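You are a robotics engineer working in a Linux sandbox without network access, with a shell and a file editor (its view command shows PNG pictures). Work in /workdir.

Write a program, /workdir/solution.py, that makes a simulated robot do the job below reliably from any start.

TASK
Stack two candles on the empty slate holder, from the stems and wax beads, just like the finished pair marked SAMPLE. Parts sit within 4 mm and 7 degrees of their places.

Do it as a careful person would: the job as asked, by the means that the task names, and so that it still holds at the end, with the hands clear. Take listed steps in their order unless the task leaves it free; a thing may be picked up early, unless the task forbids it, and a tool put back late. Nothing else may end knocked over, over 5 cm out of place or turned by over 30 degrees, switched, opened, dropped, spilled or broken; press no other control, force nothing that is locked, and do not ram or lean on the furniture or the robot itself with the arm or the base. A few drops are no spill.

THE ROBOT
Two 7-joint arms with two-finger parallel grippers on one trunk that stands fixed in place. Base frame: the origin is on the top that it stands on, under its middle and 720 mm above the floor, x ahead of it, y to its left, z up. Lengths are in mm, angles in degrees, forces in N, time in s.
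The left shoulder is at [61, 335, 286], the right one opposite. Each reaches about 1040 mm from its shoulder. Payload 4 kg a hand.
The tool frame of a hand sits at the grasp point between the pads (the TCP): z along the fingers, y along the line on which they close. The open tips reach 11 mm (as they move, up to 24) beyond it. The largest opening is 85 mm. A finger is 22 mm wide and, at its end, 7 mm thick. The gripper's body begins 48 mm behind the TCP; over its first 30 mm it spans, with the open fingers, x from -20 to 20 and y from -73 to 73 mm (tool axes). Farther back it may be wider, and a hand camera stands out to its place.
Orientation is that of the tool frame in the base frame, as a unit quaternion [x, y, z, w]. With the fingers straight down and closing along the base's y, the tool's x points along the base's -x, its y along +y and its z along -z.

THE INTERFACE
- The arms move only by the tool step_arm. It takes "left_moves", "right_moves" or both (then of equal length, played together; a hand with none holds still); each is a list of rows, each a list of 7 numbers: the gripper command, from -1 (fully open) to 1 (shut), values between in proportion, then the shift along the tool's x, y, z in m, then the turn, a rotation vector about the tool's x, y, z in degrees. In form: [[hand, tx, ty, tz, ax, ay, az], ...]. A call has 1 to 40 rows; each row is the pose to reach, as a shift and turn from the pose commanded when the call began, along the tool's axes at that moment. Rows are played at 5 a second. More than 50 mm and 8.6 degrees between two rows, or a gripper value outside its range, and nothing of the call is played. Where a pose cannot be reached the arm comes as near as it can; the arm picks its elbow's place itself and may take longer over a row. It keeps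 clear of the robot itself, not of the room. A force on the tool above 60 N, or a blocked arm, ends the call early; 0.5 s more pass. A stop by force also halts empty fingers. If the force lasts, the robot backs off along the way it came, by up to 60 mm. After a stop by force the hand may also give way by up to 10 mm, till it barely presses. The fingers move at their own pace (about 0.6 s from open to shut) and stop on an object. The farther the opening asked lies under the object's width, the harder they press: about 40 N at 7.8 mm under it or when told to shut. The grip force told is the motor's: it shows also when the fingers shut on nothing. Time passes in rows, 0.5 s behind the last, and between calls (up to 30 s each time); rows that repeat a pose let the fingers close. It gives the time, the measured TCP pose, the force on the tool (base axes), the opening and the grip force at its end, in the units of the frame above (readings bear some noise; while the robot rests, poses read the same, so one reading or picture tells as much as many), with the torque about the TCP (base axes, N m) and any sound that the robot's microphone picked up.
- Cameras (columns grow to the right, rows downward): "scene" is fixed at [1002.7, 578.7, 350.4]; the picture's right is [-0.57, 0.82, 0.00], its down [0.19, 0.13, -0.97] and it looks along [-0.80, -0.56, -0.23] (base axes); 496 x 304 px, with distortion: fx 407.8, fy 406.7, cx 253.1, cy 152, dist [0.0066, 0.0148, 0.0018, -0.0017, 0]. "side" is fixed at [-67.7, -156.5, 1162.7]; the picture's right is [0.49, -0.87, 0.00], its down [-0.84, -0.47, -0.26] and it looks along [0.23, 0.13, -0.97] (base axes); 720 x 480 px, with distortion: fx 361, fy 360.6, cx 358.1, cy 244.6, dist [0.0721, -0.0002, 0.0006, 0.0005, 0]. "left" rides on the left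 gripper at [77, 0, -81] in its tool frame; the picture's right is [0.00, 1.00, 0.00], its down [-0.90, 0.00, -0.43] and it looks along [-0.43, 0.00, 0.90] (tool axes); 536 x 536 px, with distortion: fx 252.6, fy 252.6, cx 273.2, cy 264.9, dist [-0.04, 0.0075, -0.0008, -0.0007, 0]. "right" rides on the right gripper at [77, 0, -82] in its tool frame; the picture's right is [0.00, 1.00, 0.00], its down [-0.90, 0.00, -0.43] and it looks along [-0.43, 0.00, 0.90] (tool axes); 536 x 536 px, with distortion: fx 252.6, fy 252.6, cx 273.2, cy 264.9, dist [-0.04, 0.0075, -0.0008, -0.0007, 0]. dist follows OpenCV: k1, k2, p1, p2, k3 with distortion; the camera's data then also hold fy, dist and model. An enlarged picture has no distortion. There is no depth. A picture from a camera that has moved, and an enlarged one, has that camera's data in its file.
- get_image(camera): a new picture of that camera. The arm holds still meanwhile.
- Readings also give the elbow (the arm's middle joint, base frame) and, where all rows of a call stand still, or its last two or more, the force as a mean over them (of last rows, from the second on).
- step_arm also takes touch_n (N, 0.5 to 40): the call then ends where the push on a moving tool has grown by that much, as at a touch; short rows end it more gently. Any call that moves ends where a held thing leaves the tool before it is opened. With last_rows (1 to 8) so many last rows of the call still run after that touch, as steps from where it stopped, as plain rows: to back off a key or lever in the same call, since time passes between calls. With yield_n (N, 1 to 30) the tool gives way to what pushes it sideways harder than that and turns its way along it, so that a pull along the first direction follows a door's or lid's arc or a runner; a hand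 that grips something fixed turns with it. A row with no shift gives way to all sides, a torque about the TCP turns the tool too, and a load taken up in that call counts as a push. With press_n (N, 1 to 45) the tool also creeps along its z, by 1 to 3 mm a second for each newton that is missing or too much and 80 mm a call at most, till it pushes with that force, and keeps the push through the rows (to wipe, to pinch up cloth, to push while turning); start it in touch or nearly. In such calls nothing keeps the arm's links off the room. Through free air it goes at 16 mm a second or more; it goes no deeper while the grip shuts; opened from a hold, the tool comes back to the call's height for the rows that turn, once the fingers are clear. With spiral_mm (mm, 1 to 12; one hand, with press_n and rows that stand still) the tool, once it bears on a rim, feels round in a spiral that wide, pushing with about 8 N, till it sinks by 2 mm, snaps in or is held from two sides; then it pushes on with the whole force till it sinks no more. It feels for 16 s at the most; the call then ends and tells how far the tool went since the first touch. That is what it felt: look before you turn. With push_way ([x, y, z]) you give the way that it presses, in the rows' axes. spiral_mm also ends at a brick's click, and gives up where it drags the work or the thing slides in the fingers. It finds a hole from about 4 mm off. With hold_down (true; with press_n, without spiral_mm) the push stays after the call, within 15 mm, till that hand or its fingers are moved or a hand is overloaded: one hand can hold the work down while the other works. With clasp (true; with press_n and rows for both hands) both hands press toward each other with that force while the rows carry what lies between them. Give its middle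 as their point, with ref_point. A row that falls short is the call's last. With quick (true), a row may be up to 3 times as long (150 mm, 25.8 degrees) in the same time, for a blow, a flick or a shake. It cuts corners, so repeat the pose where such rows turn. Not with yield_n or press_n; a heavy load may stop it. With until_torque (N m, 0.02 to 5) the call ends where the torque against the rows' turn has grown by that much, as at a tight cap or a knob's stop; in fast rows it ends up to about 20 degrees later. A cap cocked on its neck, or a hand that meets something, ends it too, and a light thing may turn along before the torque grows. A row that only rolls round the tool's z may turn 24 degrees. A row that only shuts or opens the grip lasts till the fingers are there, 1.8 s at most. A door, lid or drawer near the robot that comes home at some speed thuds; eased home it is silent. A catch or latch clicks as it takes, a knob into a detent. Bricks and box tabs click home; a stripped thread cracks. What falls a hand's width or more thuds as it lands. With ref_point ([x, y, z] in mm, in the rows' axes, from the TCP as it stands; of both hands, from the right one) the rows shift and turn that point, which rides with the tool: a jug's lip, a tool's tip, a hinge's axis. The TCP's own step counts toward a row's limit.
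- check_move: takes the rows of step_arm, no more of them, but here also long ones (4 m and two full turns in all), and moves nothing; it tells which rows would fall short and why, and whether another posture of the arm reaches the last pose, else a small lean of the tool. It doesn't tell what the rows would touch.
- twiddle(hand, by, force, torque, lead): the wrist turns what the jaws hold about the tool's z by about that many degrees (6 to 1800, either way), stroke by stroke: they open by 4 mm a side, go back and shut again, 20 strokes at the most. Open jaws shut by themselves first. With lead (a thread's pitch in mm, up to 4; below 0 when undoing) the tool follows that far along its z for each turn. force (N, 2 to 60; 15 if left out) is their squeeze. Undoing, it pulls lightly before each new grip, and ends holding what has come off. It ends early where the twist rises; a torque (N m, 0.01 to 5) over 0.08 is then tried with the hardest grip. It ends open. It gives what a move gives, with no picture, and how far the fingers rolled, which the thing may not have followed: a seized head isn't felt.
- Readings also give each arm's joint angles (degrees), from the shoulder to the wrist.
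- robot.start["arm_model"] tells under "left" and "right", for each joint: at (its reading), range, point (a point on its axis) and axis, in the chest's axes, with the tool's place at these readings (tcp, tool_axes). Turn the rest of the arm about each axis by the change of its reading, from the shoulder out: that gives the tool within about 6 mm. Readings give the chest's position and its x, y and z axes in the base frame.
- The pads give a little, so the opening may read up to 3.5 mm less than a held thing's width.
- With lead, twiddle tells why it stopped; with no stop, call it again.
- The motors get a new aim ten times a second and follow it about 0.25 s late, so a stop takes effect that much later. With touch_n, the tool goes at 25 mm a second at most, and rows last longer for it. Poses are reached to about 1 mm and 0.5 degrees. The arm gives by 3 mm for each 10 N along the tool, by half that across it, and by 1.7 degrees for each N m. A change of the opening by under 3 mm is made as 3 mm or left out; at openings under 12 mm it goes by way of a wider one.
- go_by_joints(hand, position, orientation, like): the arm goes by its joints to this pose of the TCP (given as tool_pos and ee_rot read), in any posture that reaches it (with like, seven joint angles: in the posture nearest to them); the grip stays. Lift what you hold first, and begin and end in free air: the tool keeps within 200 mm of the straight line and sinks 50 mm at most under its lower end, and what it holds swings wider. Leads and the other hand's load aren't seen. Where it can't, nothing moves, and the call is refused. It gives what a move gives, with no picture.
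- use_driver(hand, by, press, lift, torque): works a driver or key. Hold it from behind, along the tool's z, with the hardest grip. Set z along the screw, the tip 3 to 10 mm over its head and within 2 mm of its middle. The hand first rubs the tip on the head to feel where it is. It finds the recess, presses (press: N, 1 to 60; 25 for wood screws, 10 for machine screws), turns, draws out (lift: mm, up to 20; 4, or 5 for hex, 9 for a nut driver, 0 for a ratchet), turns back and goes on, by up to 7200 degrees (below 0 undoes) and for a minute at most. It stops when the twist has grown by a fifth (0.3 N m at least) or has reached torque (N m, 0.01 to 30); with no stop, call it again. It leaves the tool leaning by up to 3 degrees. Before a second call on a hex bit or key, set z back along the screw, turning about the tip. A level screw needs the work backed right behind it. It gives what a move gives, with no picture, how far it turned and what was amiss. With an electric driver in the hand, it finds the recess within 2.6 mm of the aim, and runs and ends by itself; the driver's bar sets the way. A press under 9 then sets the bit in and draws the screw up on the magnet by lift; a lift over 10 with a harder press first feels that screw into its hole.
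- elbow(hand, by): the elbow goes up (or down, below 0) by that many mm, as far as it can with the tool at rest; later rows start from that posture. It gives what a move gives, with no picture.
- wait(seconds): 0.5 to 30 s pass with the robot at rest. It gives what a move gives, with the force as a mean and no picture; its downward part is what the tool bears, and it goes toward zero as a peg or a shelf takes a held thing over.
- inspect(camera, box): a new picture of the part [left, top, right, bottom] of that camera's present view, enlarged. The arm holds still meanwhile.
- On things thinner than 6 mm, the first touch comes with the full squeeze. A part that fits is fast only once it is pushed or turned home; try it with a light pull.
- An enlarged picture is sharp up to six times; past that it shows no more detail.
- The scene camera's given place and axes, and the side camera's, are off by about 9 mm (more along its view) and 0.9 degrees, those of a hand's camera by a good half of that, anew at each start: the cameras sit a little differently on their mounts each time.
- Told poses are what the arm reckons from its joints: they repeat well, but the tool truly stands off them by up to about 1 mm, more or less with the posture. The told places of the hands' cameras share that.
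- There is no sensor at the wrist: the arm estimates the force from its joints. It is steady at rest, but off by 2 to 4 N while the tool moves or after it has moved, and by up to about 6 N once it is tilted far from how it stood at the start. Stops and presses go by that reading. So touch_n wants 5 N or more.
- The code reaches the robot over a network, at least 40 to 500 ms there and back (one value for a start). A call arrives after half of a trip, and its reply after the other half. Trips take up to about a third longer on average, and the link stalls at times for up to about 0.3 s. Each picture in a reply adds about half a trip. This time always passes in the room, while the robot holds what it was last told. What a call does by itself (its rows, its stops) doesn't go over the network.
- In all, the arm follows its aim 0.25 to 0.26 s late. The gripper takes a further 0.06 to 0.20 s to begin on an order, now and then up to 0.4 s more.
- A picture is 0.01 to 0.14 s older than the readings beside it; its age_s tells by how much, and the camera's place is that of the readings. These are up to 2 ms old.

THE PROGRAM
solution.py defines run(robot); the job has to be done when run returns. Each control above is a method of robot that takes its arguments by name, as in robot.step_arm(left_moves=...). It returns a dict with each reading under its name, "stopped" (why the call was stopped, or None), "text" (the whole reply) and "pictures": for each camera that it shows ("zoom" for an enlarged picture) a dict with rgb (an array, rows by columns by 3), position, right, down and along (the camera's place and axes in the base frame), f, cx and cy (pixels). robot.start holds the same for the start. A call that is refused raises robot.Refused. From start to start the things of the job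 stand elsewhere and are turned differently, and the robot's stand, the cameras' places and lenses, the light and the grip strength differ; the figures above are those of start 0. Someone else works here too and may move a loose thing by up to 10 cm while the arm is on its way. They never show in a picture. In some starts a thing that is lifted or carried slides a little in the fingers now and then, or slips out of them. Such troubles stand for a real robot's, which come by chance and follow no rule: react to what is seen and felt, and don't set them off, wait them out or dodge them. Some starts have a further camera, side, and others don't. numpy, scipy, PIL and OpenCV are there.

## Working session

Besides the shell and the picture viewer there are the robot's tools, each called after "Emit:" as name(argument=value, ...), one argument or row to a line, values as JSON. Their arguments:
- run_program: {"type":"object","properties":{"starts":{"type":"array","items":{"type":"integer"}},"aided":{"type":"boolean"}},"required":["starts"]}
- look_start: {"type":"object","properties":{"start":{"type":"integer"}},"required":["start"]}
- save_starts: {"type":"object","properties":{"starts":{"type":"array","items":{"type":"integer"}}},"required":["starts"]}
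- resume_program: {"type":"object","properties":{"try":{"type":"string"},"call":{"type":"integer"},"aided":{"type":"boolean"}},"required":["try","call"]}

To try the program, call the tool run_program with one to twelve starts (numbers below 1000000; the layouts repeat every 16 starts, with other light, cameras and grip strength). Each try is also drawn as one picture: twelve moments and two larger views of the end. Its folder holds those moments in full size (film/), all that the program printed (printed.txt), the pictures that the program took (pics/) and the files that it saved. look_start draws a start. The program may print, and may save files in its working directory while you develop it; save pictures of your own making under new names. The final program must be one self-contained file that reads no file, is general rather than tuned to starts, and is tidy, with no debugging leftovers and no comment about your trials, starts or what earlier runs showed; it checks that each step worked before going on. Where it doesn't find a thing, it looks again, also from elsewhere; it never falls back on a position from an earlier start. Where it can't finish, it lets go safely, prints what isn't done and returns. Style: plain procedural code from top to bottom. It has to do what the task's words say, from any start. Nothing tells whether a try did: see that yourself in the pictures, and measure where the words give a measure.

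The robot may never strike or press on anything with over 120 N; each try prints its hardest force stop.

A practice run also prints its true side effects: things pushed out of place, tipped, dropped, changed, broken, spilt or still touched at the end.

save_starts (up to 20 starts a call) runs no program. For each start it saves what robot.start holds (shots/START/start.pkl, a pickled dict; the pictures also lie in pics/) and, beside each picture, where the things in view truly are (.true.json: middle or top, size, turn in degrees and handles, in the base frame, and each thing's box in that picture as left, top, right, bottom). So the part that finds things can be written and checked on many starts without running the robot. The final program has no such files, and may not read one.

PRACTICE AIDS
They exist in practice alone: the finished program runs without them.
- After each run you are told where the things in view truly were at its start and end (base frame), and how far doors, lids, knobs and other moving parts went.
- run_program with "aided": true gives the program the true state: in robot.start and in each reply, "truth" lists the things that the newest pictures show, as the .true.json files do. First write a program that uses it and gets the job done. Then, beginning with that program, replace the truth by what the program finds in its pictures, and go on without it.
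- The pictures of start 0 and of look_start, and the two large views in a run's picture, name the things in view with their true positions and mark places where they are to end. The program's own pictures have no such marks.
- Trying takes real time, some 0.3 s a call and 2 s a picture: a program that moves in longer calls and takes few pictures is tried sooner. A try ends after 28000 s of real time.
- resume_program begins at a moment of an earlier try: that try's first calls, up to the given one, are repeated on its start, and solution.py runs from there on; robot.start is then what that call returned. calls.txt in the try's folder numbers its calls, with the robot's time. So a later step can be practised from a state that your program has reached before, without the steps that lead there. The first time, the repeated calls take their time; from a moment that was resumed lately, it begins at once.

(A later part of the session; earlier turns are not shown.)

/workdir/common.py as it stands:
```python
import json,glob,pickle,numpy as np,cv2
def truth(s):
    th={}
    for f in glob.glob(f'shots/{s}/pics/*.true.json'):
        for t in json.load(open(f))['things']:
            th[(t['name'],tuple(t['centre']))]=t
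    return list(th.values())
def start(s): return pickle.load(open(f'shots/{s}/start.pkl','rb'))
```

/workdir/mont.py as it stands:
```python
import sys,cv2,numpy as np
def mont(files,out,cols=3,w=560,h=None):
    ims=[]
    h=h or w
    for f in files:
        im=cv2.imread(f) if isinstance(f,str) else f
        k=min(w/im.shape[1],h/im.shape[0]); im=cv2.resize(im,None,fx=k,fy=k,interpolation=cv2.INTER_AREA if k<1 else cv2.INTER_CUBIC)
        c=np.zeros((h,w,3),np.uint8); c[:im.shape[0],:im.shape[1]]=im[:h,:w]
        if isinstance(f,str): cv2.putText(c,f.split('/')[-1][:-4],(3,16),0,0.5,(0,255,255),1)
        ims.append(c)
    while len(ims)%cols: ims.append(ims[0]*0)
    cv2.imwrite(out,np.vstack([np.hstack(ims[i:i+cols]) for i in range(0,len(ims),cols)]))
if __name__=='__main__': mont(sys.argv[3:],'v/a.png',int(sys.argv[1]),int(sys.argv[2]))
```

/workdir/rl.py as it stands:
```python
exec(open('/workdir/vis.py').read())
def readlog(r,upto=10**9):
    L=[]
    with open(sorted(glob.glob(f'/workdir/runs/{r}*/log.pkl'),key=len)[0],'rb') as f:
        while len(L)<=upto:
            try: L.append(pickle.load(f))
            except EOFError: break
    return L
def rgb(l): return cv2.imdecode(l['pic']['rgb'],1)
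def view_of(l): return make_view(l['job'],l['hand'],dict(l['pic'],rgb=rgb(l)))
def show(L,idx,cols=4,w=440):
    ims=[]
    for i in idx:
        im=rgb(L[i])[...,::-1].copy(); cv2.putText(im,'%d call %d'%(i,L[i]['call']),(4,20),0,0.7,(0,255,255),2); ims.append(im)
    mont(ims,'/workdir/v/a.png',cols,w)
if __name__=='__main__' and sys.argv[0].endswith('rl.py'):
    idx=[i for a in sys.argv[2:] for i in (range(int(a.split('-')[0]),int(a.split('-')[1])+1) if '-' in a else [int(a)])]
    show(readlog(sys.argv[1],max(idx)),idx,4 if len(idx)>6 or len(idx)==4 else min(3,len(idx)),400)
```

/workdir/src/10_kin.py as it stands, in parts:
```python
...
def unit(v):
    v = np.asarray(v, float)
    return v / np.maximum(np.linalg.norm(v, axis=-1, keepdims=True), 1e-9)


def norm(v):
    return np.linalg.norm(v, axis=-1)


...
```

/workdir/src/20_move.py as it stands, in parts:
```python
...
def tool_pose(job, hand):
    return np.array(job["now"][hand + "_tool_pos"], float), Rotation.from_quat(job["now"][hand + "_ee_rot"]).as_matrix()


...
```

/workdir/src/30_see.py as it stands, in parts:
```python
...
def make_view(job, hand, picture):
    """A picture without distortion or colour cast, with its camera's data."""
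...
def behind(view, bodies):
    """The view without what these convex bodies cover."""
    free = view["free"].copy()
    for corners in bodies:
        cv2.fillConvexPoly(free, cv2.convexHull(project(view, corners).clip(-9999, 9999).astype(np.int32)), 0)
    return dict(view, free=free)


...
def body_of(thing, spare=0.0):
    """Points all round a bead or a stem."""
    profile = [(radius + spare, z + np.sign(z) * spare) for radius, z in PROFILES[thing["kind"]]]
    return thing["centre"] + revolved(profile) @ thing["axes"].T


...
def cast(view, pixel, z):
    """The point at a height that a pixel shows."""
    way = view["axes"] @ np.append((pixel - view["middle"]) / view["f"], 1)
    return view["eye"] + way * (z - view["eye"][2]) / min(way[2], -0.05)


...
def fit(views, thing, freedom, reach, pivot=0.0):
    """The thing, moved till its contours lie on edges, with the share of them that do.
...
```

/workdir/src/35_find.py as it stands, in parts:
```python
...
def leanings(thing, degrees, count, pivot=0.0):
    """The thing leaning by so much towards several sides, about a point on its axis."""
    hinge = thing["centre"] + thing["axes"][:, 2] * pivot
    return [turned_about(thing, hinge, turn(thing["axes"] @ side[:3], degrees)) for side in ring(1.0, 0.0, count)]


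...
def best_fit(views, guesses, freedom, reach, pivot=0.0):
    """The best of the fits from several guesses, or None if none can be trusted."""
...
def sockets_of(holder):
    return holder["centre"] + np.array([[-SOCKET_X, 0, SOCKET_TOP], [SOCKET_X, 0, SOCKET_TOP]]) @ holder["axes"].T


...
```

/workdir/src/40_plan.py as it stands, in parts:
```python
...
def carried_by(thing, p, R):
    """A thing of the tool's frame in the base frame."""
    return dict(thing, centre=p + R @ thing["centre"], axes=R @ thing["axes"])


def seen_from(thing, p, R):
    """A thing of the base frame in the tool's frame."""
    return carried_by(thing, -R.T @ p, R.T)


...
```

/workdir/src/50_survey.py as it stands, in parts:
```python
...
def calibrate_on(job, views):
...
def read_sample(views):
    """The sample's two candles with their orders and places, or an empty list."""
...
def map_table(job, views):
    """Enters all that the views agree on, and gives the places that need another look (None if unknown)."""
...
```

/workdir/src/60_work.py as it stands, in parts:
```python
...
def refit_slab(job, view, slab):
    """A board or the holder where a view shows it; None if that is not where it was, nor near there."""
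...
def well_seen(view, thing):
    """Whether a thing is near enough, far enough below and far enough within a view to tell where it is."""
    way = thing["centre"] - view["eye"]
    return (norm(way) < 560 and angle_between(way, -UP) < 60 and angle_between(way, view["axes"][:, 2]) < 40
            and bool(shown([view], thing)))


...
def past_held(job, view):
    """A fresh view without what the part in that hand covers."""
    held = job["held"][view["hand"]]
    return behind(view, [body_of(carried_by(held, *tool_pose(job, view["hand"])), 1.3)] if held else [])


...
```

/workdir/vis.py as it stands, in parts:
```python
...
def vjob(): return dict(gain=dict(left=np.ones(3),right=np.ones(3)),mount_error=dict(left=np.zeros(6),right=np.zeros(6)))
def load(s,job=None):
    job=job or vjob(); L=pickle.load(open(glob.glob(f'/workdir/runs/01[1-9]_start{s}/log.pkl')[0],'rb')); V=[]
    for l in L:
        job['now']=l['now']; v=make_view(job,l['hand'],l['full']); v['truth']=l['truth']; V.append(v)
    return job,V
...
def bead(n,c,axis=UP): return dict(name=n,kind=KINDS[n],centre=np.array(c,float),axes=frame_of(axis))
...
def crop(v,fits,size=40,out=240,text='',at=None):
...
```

Emit:
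run_program(
  starts=[47,48,49,50,51,53],
)

```text
start 47: the program ran to its end; ended at 849 s after 328 calls; force stops 0; side effects: none; picture: runs/044_start47/film.png
truly, at the start (base frame, mm): slate holder middle [127.0, -95.0, 17.0], turned 47.0 degrees; wax stem middle [-180.0, -304.0, 79.0], turned 135.0 degrees; wax stem middle [308.0, 215.0, 79.0], turned 136.0 degrees; blue wax bead middle [397.0, 55.0, 8.0], turned 77.0 degrees; pink wax bead middle [-86.0, -483.0, 14.0], turned 2.0 degrees; yellow wax bead middle [-91.0, -150.0, 13.0], turned -35.0 degrees; green wax bead middle [193.0, 134.0, 17.0], turned -118.0 degrees; red wax bead middle [-152.0, -421.0, 13.0], turned 49.0 degrees; purple wax bead middle [10.0, -219.0, 16.0], turned 135.0 degrees; orange wax bead middle [103.0, 37.0, 11.0], turned 134.0 degrees; white wax bead middle [254.0, 39.0, 14.0], turned 136.0 degrees; teal wax bead middle [-191.0, -201.0, 14.0], turned -157.0 degrees; brown wax bead middle [291.0, 95.0, 19.0], turned 42.0 degrees; right bead board middle [281.0, 127.0, 15.0], turned 46.0 degrees
truly, at the end (base frame, mm): slate holder middle [127.0, -95.0, 17.0], turned 47.0 degrees; wax stem middle [166.0, -53.0, 89.0], turned 81.0 degrees; wax stem middle [87.0, -138.0, 89.0], turned 135.0 degrees; blue wax bead middle [88.0, -138.0, 42.0], turned 32.0 degrees; pink wax bead middle [88.0, -138.0, 64.0], turned 100.0 degrees; yellow wax bead middle [87.0, -139.0, 88.0], turned -15.0 degrees; green wax bead middle [87.0, -139.0, 109.0], turned -80.0 degrees; red wax bead middle [87.0, -138.0, 133.0], turned -55.0 degrees; purple wax bead middle [166.0, -54.0, 44.0], turned 83.0 degrees; orange wax bead middle [166.0, -53.0, 65.0], turned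 133.0 degrees; white wax bead middle [166.0, -53.0, 84.0], turned 142.0 degrees; teal wax bead middle [165.0, -53.0, 106.0], turned 151.0 degrees; brown wax bead middle [165.0, -54.0, 133.0], turned 57.0 degrees
The sample shows, from the bottom up: [['blue', 'pink', 'yellow', 'green', 'red'], ['purple', 'orange', 'white', 'teal', 'brown']]
Both candles are stacked.

start 48: the program ran to its end; ended at 849 s after 334 calls; force stops 0; side effects: none; picture: runs/044_start48/film.png
truly, at the start (base frame, mm): slate holder middle [121.0, -109.0, 17.0], turned -163.0 degrees; wax stem middle [-180.0, -304.0, 79.0], turned 135.0 degrees; wax stem middle [304.0, 180.0, 79.0], turned 135.0 degrees; blue wax bead middle [430.0, 199.0, 8.0], turned -72.0 degrees; pink wax bead middle [-165.0, -430.0, 14.0], turned -139.0 degrees; yellow wax bead middle [-89.0, -167.0, 16.0], turned -162.0 degrees; green wax bead middle [118.0, 114.0, 11.0], turned 31.0 degrees; red wax bead middle [-37.0, -388.0, 13.0], turned 37.0 degrees; purple wax bead middle [-139.0, -334.0, 16.0], turned 138.0 degrees; orange wax bead middle [211.0, 218.0, 11.0], turned -169.0 degrees; white wax bead middle [239.0, 109.0, 14.0], turned 54.0 degrees; teal wax bead middle [-243.0, -296.0, 14.0], turned 50.0 degrees; brown wax bead middle [318.0, 30.0, 19.0], turned -109.0 degrees; right bead board middle [276.0, 92.0, 15.0], turned 45.0 degrees
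truly, at the end (base frame, mm): slate holder middle [121.0, -109.0, 17.0], turned -163.0 degrees; wax stem middle [66.0, -127.0, 89.0], turned 105.0 degrees; wax stem middle [177.0, -92.0, 89.0], turned -86.0 degrees; blue wax bead middle [65.0, -127.0, 42.0], turned -131.0 degrees; pink wax bead middle [65.0, -127.0, 64.0], turned -5.0 degrees; yellow wax bead middle [66.0, -128.0, 88.0], turned -154.0 degrees; green wax bead middle [67.0, -128.0, 109.0], turned 84.0 degrees; red wax bead middle [66.0, -128.0, 133.0], turned -92.0 degrees; purple wax bead middle [177.0, -92.0, 44.0], turned 134.0 degrees; orange wax bead middle [177.0, -93.0, 65.0], turned 107.0 degrees; white wax bead middle [177.0, -93.0, 84.0], turned 75.0 degrees; teal wax bead middle [178.0, -92.0, 106.0], turned 57.0 degrees; brown wax bead middle [177.0, -92.0, 133.0], turned -131.0 degrees
The sample shows, from the bottom up: [['blue', 'pink', 'yellow', 'green', 'red'], ['purple', 'orange', 'white', 'teal', 'brown']]
Both candles are stacked.

start 49: the program ran to its end; ended at 1015 s after 362 calls; force stops 0; side effects: none; picture: runs/044_start49/film.png
truly, at the start (base frame, mm): slate holder middle [117.0, -155.0, 17.0], turned -11.0 degrees; wax stem middle [-180.0, -304.0, 79.0], turned 135.0 degrees; wax stem middle [304.0, 180.0, 79.0], turned 135.0 degrees; blue wax bead middle [441.0, 171.0, 8.0], turned -65.0 degrees; pink wax bead middle [-91.0, -475.0, 14.0], turned 125.0 degrees; yellow wax bead middle [-94.0, -170.0, 16.0], turned -98.0 degrees; green wax bead middle [118.0, 31.0, 11.0], turned 98.0 degrees; red wax bead middle [-156.0, -355.0, 19.0], turned -132.0 degrees; purple wax bead middle [-18.0, -238.0, 16.0], turned -51.0 degrees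; orange wax bead middle [223.0, 218.0, 11.0], turned -96.0 degrees; white wax bead middle [252.0, -49.0, 13.0], turned -175.0 degrees; teal wax bead middle [-140.0, -226.0, 20.0], turned 16.0 degrees; brown wax bead middle [305.0, 62.0, 19.0], turned 135.0 degrees; right bead board middle [276.0, 92.0, 15.0], turned 45.0 degrees
truly, at the end (base frame, mm): slate holder middle [117.0, -155.0, 17.0], turned -11.0 degrees; wax stem middle [60.0, -144.0, 89.0], turned 89.0 degrees; wax stem middle [173.0, -166.0, 89.0], turned 150.0 degrees; blue wax bead middle [60.0, -144.0, 42.0], turned 55.0 degrees; pink wax bead middle [60.0, -143.0, 64.0], turned -138.0 degrees; yellow wax bead middle [60.0, -144.0, 88.0], turned -113.0 degrees; green wax bead middle [59.0, -144.0, 109.0], turned 121.0 degrees; red wax bead middle [59.0, -144.0, 133.0], turned 153.0 degrees; purple wax bead middle [173.0, -166.0, 44.0], turned -90.0 degrees; orange wax bead middle [173.0, -167.0, 65.0], turned -58.0 degrees; white wax bead middle [172.0, -166.0, 84.0], turned -158.0 degrees; teal wax bead middle [173.0, -166.0, 106.0], turned 8.0 degrees; brown wax bead middle [172.0, -167.0, 133.0], turned 152.0 degrees
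The sample shows, from the bottom up: [['purple', 'orange', 'white', 'teal', 'brown'], ['blue', 'pink', 'yellow', 'green', 'red']]
Both candles are stacked.

start 50: the program ran to its end; ended at 803 s after 312 calls; force stops 0; side effects: none; picture: runs/044_start50/film.png
truly, at the start (base frame, mm): slate holder middle [131.0, -136.0, 17.0], turned 18.0 degrees; wax stem middle [-180.0, -304.0, 79.0], turned 135.0 degrees; wax stem middle [304.0, 180.0, 79.0], turned 135.0 degrees; blue wax bead middle [399.0, 216.0, 8.0], turned 28.0 degrees; pink wax bead middle [-177.0, -421.0, 14.0], turned -31.0 degrees; yellow wax bead middle [-67.0, -161.0, 16.0], turned -172.0 degrees; green wax bead middle [194.0, 117.0, 17.0], turned -50.0 degrees; red wax bead middle [-55.0, -367.0, 16.0], turned -71.0 degrees; purple wax bead middle [-12.0, -264.0, 16.0], turned -50.0 degrees; orange wax bead middle [217.0, 182.0, 11.0], turned 100.0 degrees; white wax bead middle [241.0, 26.0, 14.0], turned 132.0 degrees; teal wax bead middle [-248.0, -225.0, 14.0], turned -162.0 degrees; brown wax bead middle [339.0, 29.0, 17.0], turned -171.0 degrees; right bead board middle [276.0, 92.0, 15.0], turned 45.0 degrees
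truly, at the end (base frame, mm): slate holder middle [131.0, -136.0, 17.0], turned 18.0 degrees; wax stem middle [187.0, -119.0, 89.0], turned 69.0 degrees; wax stem middle [75.0, -155.0, 89.0], turned 142.0 degrees; blue wax bead middle [75.0, -154.0, 42.0], turned -25.0 degrees; pink wax bead middle [76.0, -155.0, 64.0], turned -89.0 degrees; yellow wax bead middle [75.0, -154.0, 88.0], turned -158.0 degrees; green wax bead middle [75.0, -156.0, 109.0], turned 8.0 degrees; red wax bead middle [76.0, -155.0, 133.0], turned -157.0 degrees; purple wax bead middle [187.0, -119.0, 44.0], turned -82.0 degrees; orange wax bead middle [187.0, -119.0, 65.0], turned 25.0 degrees; white wax bead middle [187.0, -119.0, 84.0], turned 117.0 degrees; teal wax bead middle [187.0, -119.0, 106.0], turned -175.0 degrees; brown wax bead middle [187.0, -119.0, 133.0], turned 165.0 degrees
The sample shows, from the bottom up: [['blue', 'pink', 'yellow', 'green', 'red'], ['purple', 'orange', 'white', 'teal', 'brown']]
Both candles are stacked.

start 51: the program ran to its end; ended at 849 s after 349 calls; force stops 0; side effects: none; picture: runs/044_start51/film.png
truly, at the start (base frame, mm): slate holder middle [91.0, -90.0, 17.0], turned 61.0 degrees; wax stem middle [-180.0, -304.0, 79.0], turned 135.0 degrees; wax stem middle [304.0, 180.0, 79.0], turned 135.0 degrees; blue wax bead middle [457.0, 105.0, 8.0], turned 9.0 degrees; pink wax bead middle [-45.0, -360.0, 16.0], turned 140.0 degrees; yellow wax bead middle [-69.0, -161.0, 16.0], turned -43.0 degrees; green wax bead middle [170.0, 174.0, 11.0], turned -145.0 degrees; red wax bead middle [-134.0, -471.0, 13.0], turned -25.0 degrees; purple wax bead middle [12.0, -230.0, 16.0], turned 98.0 degrees;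 orange wax bead middle [214.0, 130.0, 17.0], turned 167.0 degrees; white wax bead middle [287.0, -20.0, 12.0], turned -15.0 degrees; teal wax bead middle [-163.0, -182.0, 14.0], turned 100.0 degrees; brown wax bead middle [255.0, 71.0, 19.0], turned -141.0 degrees; right bead board middle [276.0, 92.0, 15.0], turned 45.0 degrees
truly, at the end (base frame, mm): slate holder middle [91.0, -90.0, 17.0], turned 61.0 degrees; wax stem middle [62.0, -141.0, 89.0], turned 118.0 degrees; wax stem middle [118.0, -42.0, 89.0], turned -63.0 degrees; blue wax bead middle [62.0, -141.0, 42.0], turned -35.0 degrees; pink wax bead middle [62.0, -141.0, 64.0], turned -41.0 degrees; yellow wax bead middle [63.0, -141.0, 88.0], turned -49.0 degrees; green wax bead middle [62.0, -141.0, 109.0], turned -85.0 degrees; red wax bead middle [62.0, -141.0, 133.0], turned -123.0 degrees; purple wax bead middle [119.0, -40.0, 44.0], turned -95.0 degrees; orange wax bead middle [119.0, -41.0, 65.0], turned 173.0 degrees; white wax bead middle [119.0, -41.0, 84.0], turned -61.0 degrees; teal wax bead middle [117.0, -42.0, 106.0], turned 48.0 degrees; brown wax bead middle [117.0, -44.0, 133.0], turned -160.0 degrees
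truly, parts that move: brown carton back bottom flap turns from 90 (shut) to 0 (open) degrees: 0 at the start, 0 to 0 on the way, 0 at the end
The sample shows, from the bottom up: [['blue', 'pink', 'yellow', 'green', 'red'], ['purple', 'orange', 'white', 'teal', 'brown']]
Both candles are stacked.

start 53: the program ran to its end; ended at 739 s after 307 calls; force stops 0; side effects: none; picture: runs/044_start53/film.png
truly, at the start (base frame, mm): slate holder middle [104.0, -115.0, 17.0], turned 49.0 degrees; wax stem middle [-180.0, -304.0, 79.0], turned 135.0 degrees; wax stem middle [307.0, 177.0, 79.0], turned 140.0 degrees; blue wax bead middle [355.0, 159.0, 14.0], turned -37.0 degrees; pink wax bead middle [-62.0, -409.0, 14.0], turned -71.0 degrees; yellow wax bead middle [-75.0, -221.0, 16.0], turned -175.0 degrees; green wax bead middle [112.0, 97.0, 11.0], turned 108.0 degrees; red wax bead middle [-158.0, -373.0, 19.0], turned -35.0 degrees; purple wax bead middle [-56.0, -136.0, 14.0], turned 37.0 degrees; orange wax bead middle [154.0, 148.0, 11.0], turned 161.0 degrees; white wax bead middle [247.0, -26.0, 14.0], turned 110.0 degrees; teal wax bead middle [-223.0, -197.0, 14.0], turned 27.0 degrees; brown wax bead middle [302.0, 38.0, 19.0], turned -41.0 degrees; right bead board middle [287.0, 87.0, 15.0], turned 50.0 degrees
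truly, at the end (base frame, mm): slate holder middle [104.0, -115.0, 17.0], turned 49.0 degrees; wax stem middle [66.0, -159.0, 89.0], turned 96.0 degrees; wax stem middle [142.0, -71.0, 89.0], turned -65.0 degrees; blue wax bead middle [65.0, -158.0, 42.0], turned -23.0 degrees; pink wax bead middle [65.0, -159.0, 64.0], turned -145.0 degrees; yellow wax bead middle [65.0, -159.0, 88.0], turned 72.0 degrees; green wax bead middle [66.0, -160.0, 109.0], turned 168.0 degrees; red wax bead middle [66.0, -159.0, 133.0], turned -117.0 degrees; purple wax bead middle [142.0, -72.0, 44.0], turned -151.0 degrees; orange wax bead middle [142.0, -72.0, 65.0], turned -175.0 degrees; white wax bead middle [141.0, -72.0, 84.0], turned 127.0 degrees; teal wax bead middle [142.0, -72.0, 106.0], turned -27.0 degrees; brown wax bead middle [142.0, -72.0, 133.0], turned -50.0 degrees
The sample shows, from the bottom up: [['blue', 'pink', 'yellow', 'green', 'red'], ['purple', 'orange', 'white', 'teal', 'brown']]
Both candles are stacked.
```

```bash
cd /workdir; grep -H "TRUTH" runs/0[1-4]*/printed.txt | sed 's/runs\///; s/\/printed.txt:TRUTH//' | cut -c1-60 | awk '{printf "%s:%s  ", $1,$6} END {print ""}'; ls runs/044_start51/pics | wc -l; ls runs/044_start51/pics | tail -12; tail -32 runs/044_start51/calls.txt | cut -c1-200
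```

```text
014_start0:352.3  014_start1:387.2  014_start2:396.1  014_start3:384.5  014_start5:312.1  014_start6:386.7  018_start0:2.4  018_start1:1.4  018_start2:1.6  018_start3:1.7  018_start5:291.5  018_start6:2.2  026_start10:336.3  026_start11:1.6  026_start12:378.8  026_start13:3.1  027_start10:1.2  027_start12:2.9  027_start14:363.7  027_start15:1.7  038_start2:396.1  038_start29:420.1  038_start5:688.0  039_start12:400.7  039_start14:363.0  039_start25:361.0  039_start5:313.6  043_start11:114.5  043_start13:1.9  043_start2:1.9  043_start7:366.0  
188
377_left.json
377_left.png
378_zoom.json
378_zoom.png
385_left.json
385_left.png
387_left.json
387_left.png
388_zoom.json
388_zoom.png
394_left.json
394_left.png
317 785.9 s go_by_joints
318 786.0 s get_image
319 786.1 s inspect
320 788.5 s go_by_joints
321 790.8 s go_by_joints
322 797.2 s go_by_joints
323 802.9 s go_by_joints
324 808.5 s go_by_joints
325 808.6 s get_image
326 808.8 s inspect
327 812.9 s step_arm
328 815.0 s go_by_joints
329 815.1 s get_image
330 815.3 s inspect
331 816.6 s step_arm
332 820.0 s step_arm
333 821.6 s step_arm
334 824.2 s step_arm
335 826.5 s go_by_joints
336 826.6 s get_image
337 828.2 s step_arm
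338 828.3 s get_image
339 829.2 s inspect
340 831.5 s step_arm
341 836.4 s step_arm
342 837.8 s step_arm
343 839.4 s step_arm
344 841.8 s step_arm
345 841.9 s get_image
346 844.6 s go_by_joints
347 846.7 s go_by_joints
348 848.8 s go_by_joints
```

View /workdir/runs/044_start51/film.png

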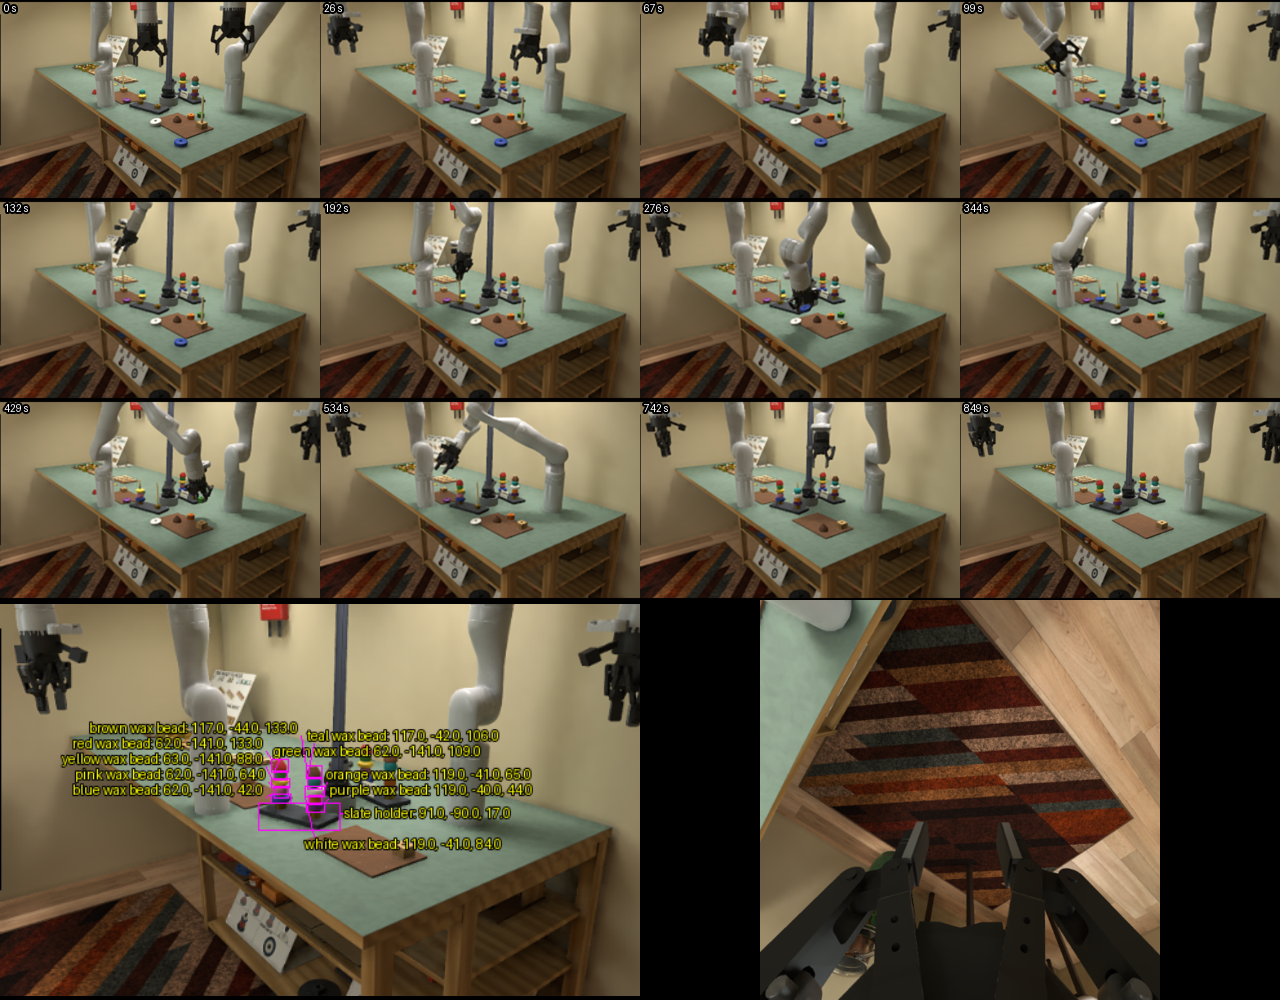

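```bash
cd /workdir && python - <<'E'
import glob
from mont import mont
F=sorted(glob.glob('runs/044_start51/pics/*.png'))[-12:]; print([f[-13:] for f in F])
mont(F,'v/a.png',4,400)
E
cat runs/044_start51/pics/387_left.json; grep -h "in hand" runs/042_start4[2-4]/trace.txt | sed 's/.*socket//' | tr '\n' ';' | cut -c1-1500
```

```text
['358_right.png', '/359_zoom.png', '366_right.png', '/367_zoom.png', '/373_left.png', '/374_zoom.png', '/377_left.png', '/378_zoom.png', '/385_left.png', '/387_left.png', '/388_zoom.png', '/394_left.png']
{"position": [152.1, -52.3, 309.8], "right": [0.0356, 0.9993, 0.0051], "down": [0.9931, -0.0347, -0.112], "along": [-0.1118, 0.0091, -0.9937], "f": 252.6, "cx": 273.2, "cy": 264.9, "fy": 252.6, "dist": [-0.04, 0.0075, -0.0008, -0.0007, 0], "model": "radial", "age_s": 0.094} [147.1, -56.5, 34.0] True drop 0.0; [220.0, 33.9, 34.0] True drop 0.0; [146.9, -56.1, 34.0] True drop 0.0; [146.7, -56.3, 34.0] True drop 0.0; [146.7, -56.5, 34.0] True drop 0.0; [147.1, -56.2, 34.0] True drop 0.0; [146.1, -56.5, 34.0] True drop 0.0; [220.1, 33.9, 34.0] True drop 0.0; [219.9, 33.6, 34.0] True drop 0.0; [220.2, 33.8, 34.0] True drop 0.0; [219.9, 33.4, 34.0] True drop 0.0; [219.8, 33.5, 34.0] True drop 0.0; [184.3, -167.3, 34.0] True drop 0.0; [133.3, -63.1, 34.0] True drop 0.0; [185.4, -167.8, 34.0] True drop 0.0; [184.9, -168.0, 34.0] True drop 0.0; [184.6, -168.4, 34.0] True drop 0.0; [184.7, -168.6, 34.0] True drop 0.0; [185.3, -168.4, 34.0] True drop 0.0; [133.4, -63.4, 34.0] True drop 0.0; [133.6, -63.4, 34.0] True drop 0.0; [133.1, -65.0, 34.0] True drop 0.0; [132.8, -64.5, 34.0] True drop 0.0; [133.4, -64.6, 34.0] True drop 0.0; [0.3, -204.4, 34.0] True drop 0.0; [71.3, -112.5, 34.0] True drop 0.0; [0.3, -204.1, 34.0] True drop 0.0; [0.9, -204.1,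 34.0] True drop 0.0; [0.3, -203.8, 34.0] True drop 0.0; [0.6, -204.4, 34.0] True drop 0.0; [0.8, -204.3, 34.0] True drop 0.0; [71.3, -112.5, 34.0] True drop 0.0; [71.2, -112.7, 34.0] True drop 0.0; [71.4, -112.6, 34.0] True drop 0.0; [71.3, -112.5, 34.0] True drop 0.0; [71.1, -112.3, 34.0] True drop 0.0;
```

View /workdir/v/a.png

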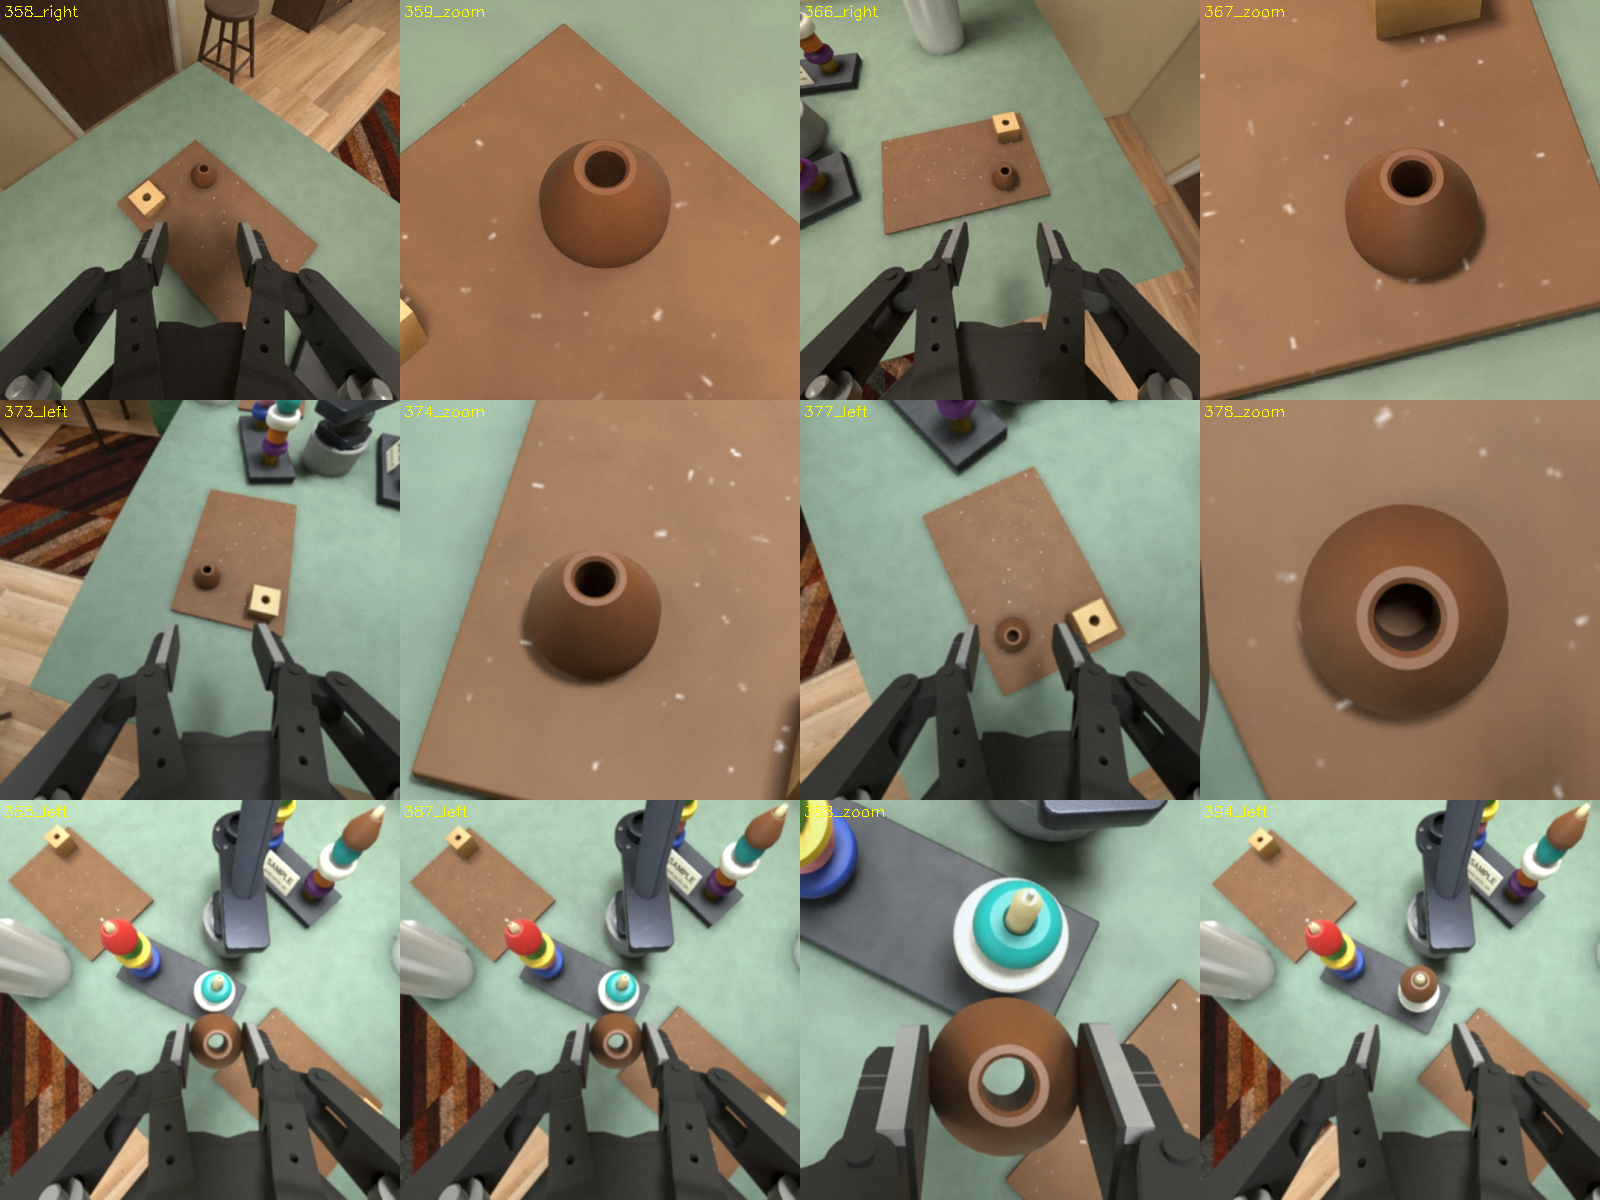

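```bash
cd /workdir && cat > rp.py <<'E'
# replay from a try's pics folder
exec(open('/workdir/vis.py').read())
import json,dev
from PIL import Image
def pics_of(run): return {int(os.path.basename(f)[:3]):f for f in sorted(glob.glob(f'/workdir/runs/{run}/pics/*.png')) if not os.path.basename(f).startswith('000')}
def pic_view(job,f,opening=85,hand=None):
    c=json.load(open(f[:-3]+'json')); c['rgb']=np.array(Image.open(f).convert('RGB')); hand=hand or f.split('_')[-1][:-4]
    R=np.column_stack([c['right'],c['down'],c['along']])@dev.CAM_R.T
    job['now']={hand+'_tool_pos':c['position']-R@dev.CAM_P,hand+'_ee_rot':Rotation.from_matrix(R).as_quat(),hand+'_opening':opening}
    return make_view(job,hand,c)
def surveyed(run):
    P=pics_of(run); job=dict(vjob(),sample=[],things={}); V=[]
    for f in P.values():
        if 'zoom' in f: break
        V.append(pic_view(job,f))
    V=V[:-1]; calibrate_on(job,V); job['sample']=read_sample(V); map_table(job,V); return job,P
E
cat > t37.py <<'E'
exec(open('/workdir/rp.py').read())
job,P=surveyed('044_start51'); print(job['mount_error'],sockets_of(job['holder']))
ims=[]
for n in (385,387,394):
    v=pic_view(job,P[n],38 if n<390 else 50)
    if n<390: v=behind(v,[body_of(bead('brown',cast(v,np.array([290.,325]),185)),1.3)])
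    for d in ([0,0,0],[-2,-5,0]):
        h=dict(job['holder'],stacks=[['first stem','blue'],['second stem','purple']]); h['centre']=h['centre']+d
        f=fit([v],h,[6,6,.5,0,0,2],4); print(n,d,sockets_of(f)[:,:2].ravel(),f['centre'][2],f['seen'],f['outer'],f['colour'])
    ims.append(crop(v,f,130,520,str(n)))
mont(ims,'v/a.png',3,520)
E
python t37.py
```

```text
{'left': array([-6.  ,  1.38, -5.91,  0.11, -0.43,  0.79]), 'right': array([  1.3 ,  -0.3 , -10.85,  -0.28,   0.  ,  -0.36])} [[  62.75 -140.31   33.53]
 [ 119.71  -39.26   33.53]]
385 [0, 0, 0] [  63.1  -140.73  119.91  -39.59] -0.35361605996686996 0.8545454545454545 0.6595744680851063 0.5547099
385 [-2, -5, 0] [  63.09 -140.74  119.9   -39.61] -0.35874772054126747 0.8545454545454545 0.6595744680851063 0.55460215
387 [0, 0, 0] [  62.93 -140.42  120.08  -39.47] -0.436154787722242 0.8636363636363636 0.6526315789473685 0.55446106
387 [-2, -5, 0] [  62.93 -140.43  120.12  -39.51] -0.44503608492513014 0.8636363636363636 0.6421052631578947 0.55452013
394 [0, 0, 0] [  62.9  -140.68  120.06  -39.74] -0.4115051303735328 1.0 0.6454545454545455 0.56378967
394 [-2, -5, 0] [  62.9  -140.68  120.05  -39.74] -0.41402211605315115 1.0 0.6454545454545455 0.5637844
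```

View /workdir/v/a.png

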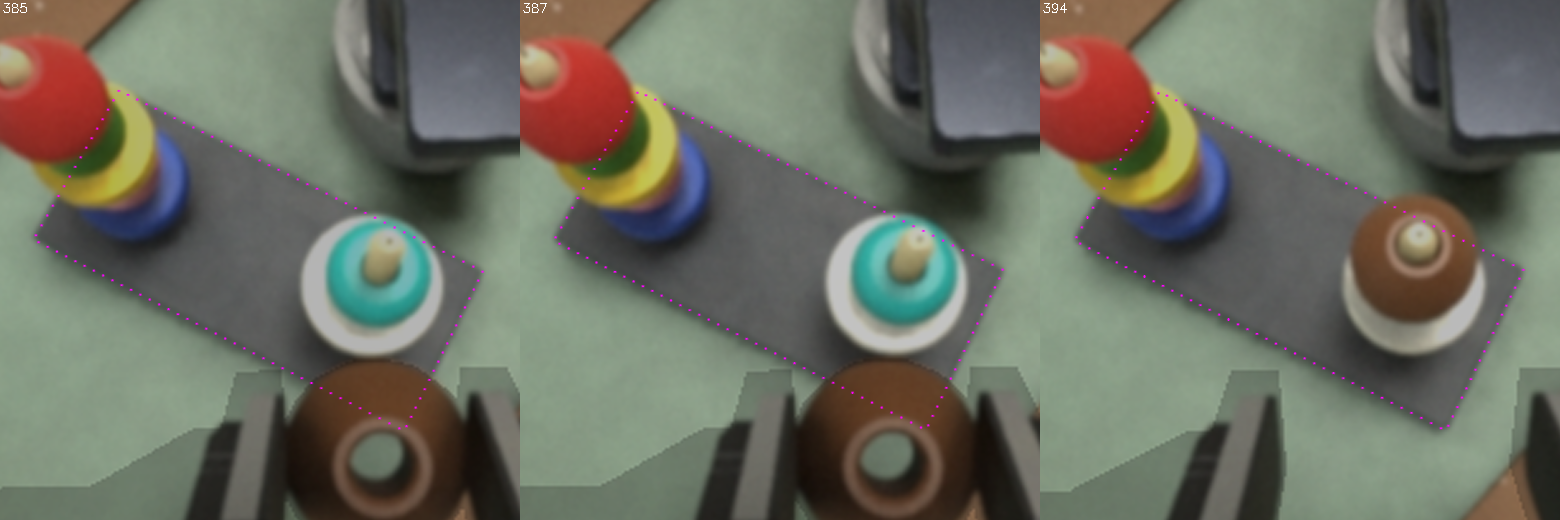

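```bash
cd /workdir && cat > t38.py <<'E'
exec(open('/workdir/rp.py').read())
job,P=surveyed('044_start51')
v=pic_view(job,P[387],38); z=pic_view(job,P[388],38,'left'); p,R=tool_pose(job,'left')
g=bead('brown',cast(v,np.array([290.,325]),189))
f=best_fit([z],[g]+leanings(g,8,6),[4,4,2.5,4,4,0],3); print(f['centre'],f['axes'][:,2],f['outer'],f['inner'])
held=seen_from(f,p,R)
for n in (385,387,394):
    v=pic_view(job,P[n],38); p,R=tool_pose(job,'left'); print(n,p,carried_by(held,p,R)['centre']+55*unit(R[:,0]*[1,1,0]))
for n,name,zz in ((387,'teal',106),(387,'white',84),(394,'white',84),(394,'brown',133)):
    v=pic_view(job,P[n],38); f=fit([v],bead(name,[119.5,-40,zz]),[5,5,0.3,1,1,0],5); print(n,name,f['centre'],f['outer'])
print(list(P)[-26:])
h=dict(job['holder'],stacks=[['first stem','blue'],['second stem','purple']])
for n in list(P)[-40:]:
    if 'zoom' in P[n]: continue
    v=pic_view(job,P[n],50)
    if well_seen(v,h):
        f=refit_slab(job,v,h); h=f or h; print(n,f and (sockets_of(f)[:,:2].ravel(),round(f['seen'],2),round(f['outer'],2)))
E
python t38.py
```

```text
[168.97 -51.29 188.57] [-0. -0.  1.] 0.9818181818181818 0.990909090909091
385 [174.59 -47.11 200.61] [113.96 -44.79 188.87]
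387 [174.51 -52.53 200.31] [113.91 -49.63 188.57]
394 [173.99 -52.81 198.34] [113.29 -49.9  186.63]
387 teal [118.57 -38.74 105.98] 0.8472222222222222
387 white [119.09 -39.97  84.01] 1.0
394 white [119.12 -41.22  84.01] 0.75
394 brown [118.07 -43.1  132.99] 0.875
[304, 306, 307, 313, 317, 318, 326, 327, 333, 336, 337, 344, 345, 350, 358, 359, 366, 367, 373, 374, 377, 378, 385, 387, 388, 394]
235 (array([  62.78, -140.03,  119.84,  -39.04]), np.float64(0.74), np.float64(0.88))
249 None
267 (array([  62.44, -139.25,  119.32,  -38.15]), np.float64(0.79), np.float64(0.52))
274 (array([  62.09, -139.42,  119.13,  -38.41]), np.float64(0.79), np.float64(0.78))
284 (array([  63.53, -140.7 ,  121.3 ,  -40.11]), np.float64(1.0), np.float64(0.63))
291 (array([  63.06, -140.66,  120.75,  -40.01]), np.float64(1.0), np.float64(0.72))
293 (array([  61.85, -142.38,  120.19,  -42.12]), np.float64(1.0), np.float64(0.75))
297 (array([  61.88, -139.72,  118.97,  -38.75]), np.float64(1.0), np.float64(0.69))
304 (array([  63.44, -140.7 ,  120.73,  -39.83]), np.float64(1.0), np.float64(0.62))
306 (array([  62.97, -140.69,  119.89,  -39.61]), np.float64(1.0), np.float64(0.56))
313 (array([  63.07, -140.25,  120.37,  -39.39]), np.float64(1.0), np.float64(0.68))
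326 (array([  62.92, -140.79,  119.95,  -39.78]), np.float64(0.9), np.float64(0.63))
333 (array([  63.23, -140.93,  120.3 ,  -39.94]), np.float64(0.91), np.float64(0.66))
336 (array([  58.67, -145.51,  115.58,  -44.43]), np.float64(0.84), np.float64(0.67))
344 (array([  58.36, -145.71,  115.29,  -44.64]), np.float64(0.88), np.float64(0.64))
385 None
387 None
394 None
```

```bash
cd /workdir && cat > t39.py <<'E'
# chain the holder's refits through every recorded try; report the largest drift from the median
exec(open('/workdir/rl.py').read())
from multiprocessing import Pool
def stream(d):
    with open(d+'/log.pkl','rb') as f:
        while True:
            try: yield pickle.load(f)
            except Exception: return
def one(d):
    h=None; S=[]; none=0; held_none=0
    for i,l in enumerate(stream(d)):
        job=l['job']
        if l['name']!='get_image' or not job['orders']: continue
        h=dict(h or job['holder'],stacks=job['holder']['stacks']); job['holder']=h
        v=past_held(job,view_of(l))
        if not well_seen(v,h): continue
        f=refit_slab(job,v,h)
        if f: h=f; S.append([i,*sockets_of(h)[:,:2].ravel(),f['seen'],f['outer'],bool(job['held'][l['hand']])])
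        else: none+=1; held_none+=bool(job['held'][l['hand']] and job['held'][l['hand']]['kind']=='stem')
    S=np.array(S); e=norm((S[:,1:5]-np.median(S[:,1:5],0)).reshape(-1,2,2)).max(1); k=e.argmax(); H=S[:,7]>0
    return '%s n%d none%d/%d  held max %.1f  all max %.1f (pic %d %.2f/%.2f) >2: %d'%(d[5:],len(S),none,held_none,e[H].max(),e[k],S[k,0],S[k,5],S[k,6],(e>2).sum())
cv2.setNumThreads(1)
D=[d for p in sys.argv[1:] for d in sorted(glob.glob(f'runs/{p}*')) if os.path.exists(d+'/log.pkl')]
for r in Pool(2).imap(one,D): print(r,flush=True)
E
time python t39.py 028 04[0-3] > v/old.txt 2>&1; cat v/old.txt
```

```text
028_start24 n25 none0/0  held max 1.1  all max 1.2 (pic 48 0.49/0.94) >2: 0
028_start25 n25 none1/0  held max 0.9  all max 1.6 (pic 65 1.00/0.79) >2: 0
028_start26 n27 none5/0  held max 0.6  all max 3.0 (pic 71 0.97/0.80) >2: 1
028_start27 n26 none1/0  held max 0.8  all max 5.6 (pic 77 0.88/0.74) >2: 1
028_start28 n26 none0/0  held max 0.7  all max 4.5 (pic 68 0.80/0.77) >2: 1
028_start29 n27 none0/0  held max 1.1  all max 2.9 (pic 65 1.00/0.82) >2: 1
multiprocessing.pool.RemoteTraceback: 
"""
Traceback (most recent call last):
  File "/workdir/t39.py", line 20, in one
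    S=np.array(S); e=norm((S[:,1:5]-np.median(S[:,1:5],0)).reshape(-1,2,2)).max(1); k=e.argmax(); H=S[:,7]>0
                           ~^^^^^^^
IndexError: too many indices for array: array is 1-dimensional, but 2 were indexed
"""

The above exception was the direct cause of the following exception:

Traceback (most recent call last):
  File "/workdir/t39.py", line 24, in <module>
    for r in Pool(2).imap(one,D): print(r,flush=True)
             ~~~~~~~~~~~~^^^^^^^
IndexError: too many indices for array: array is 1-dimensional, but 2 were indexed
real	0m18.405s
user	0m35.779s
sys	0m0.398s
```

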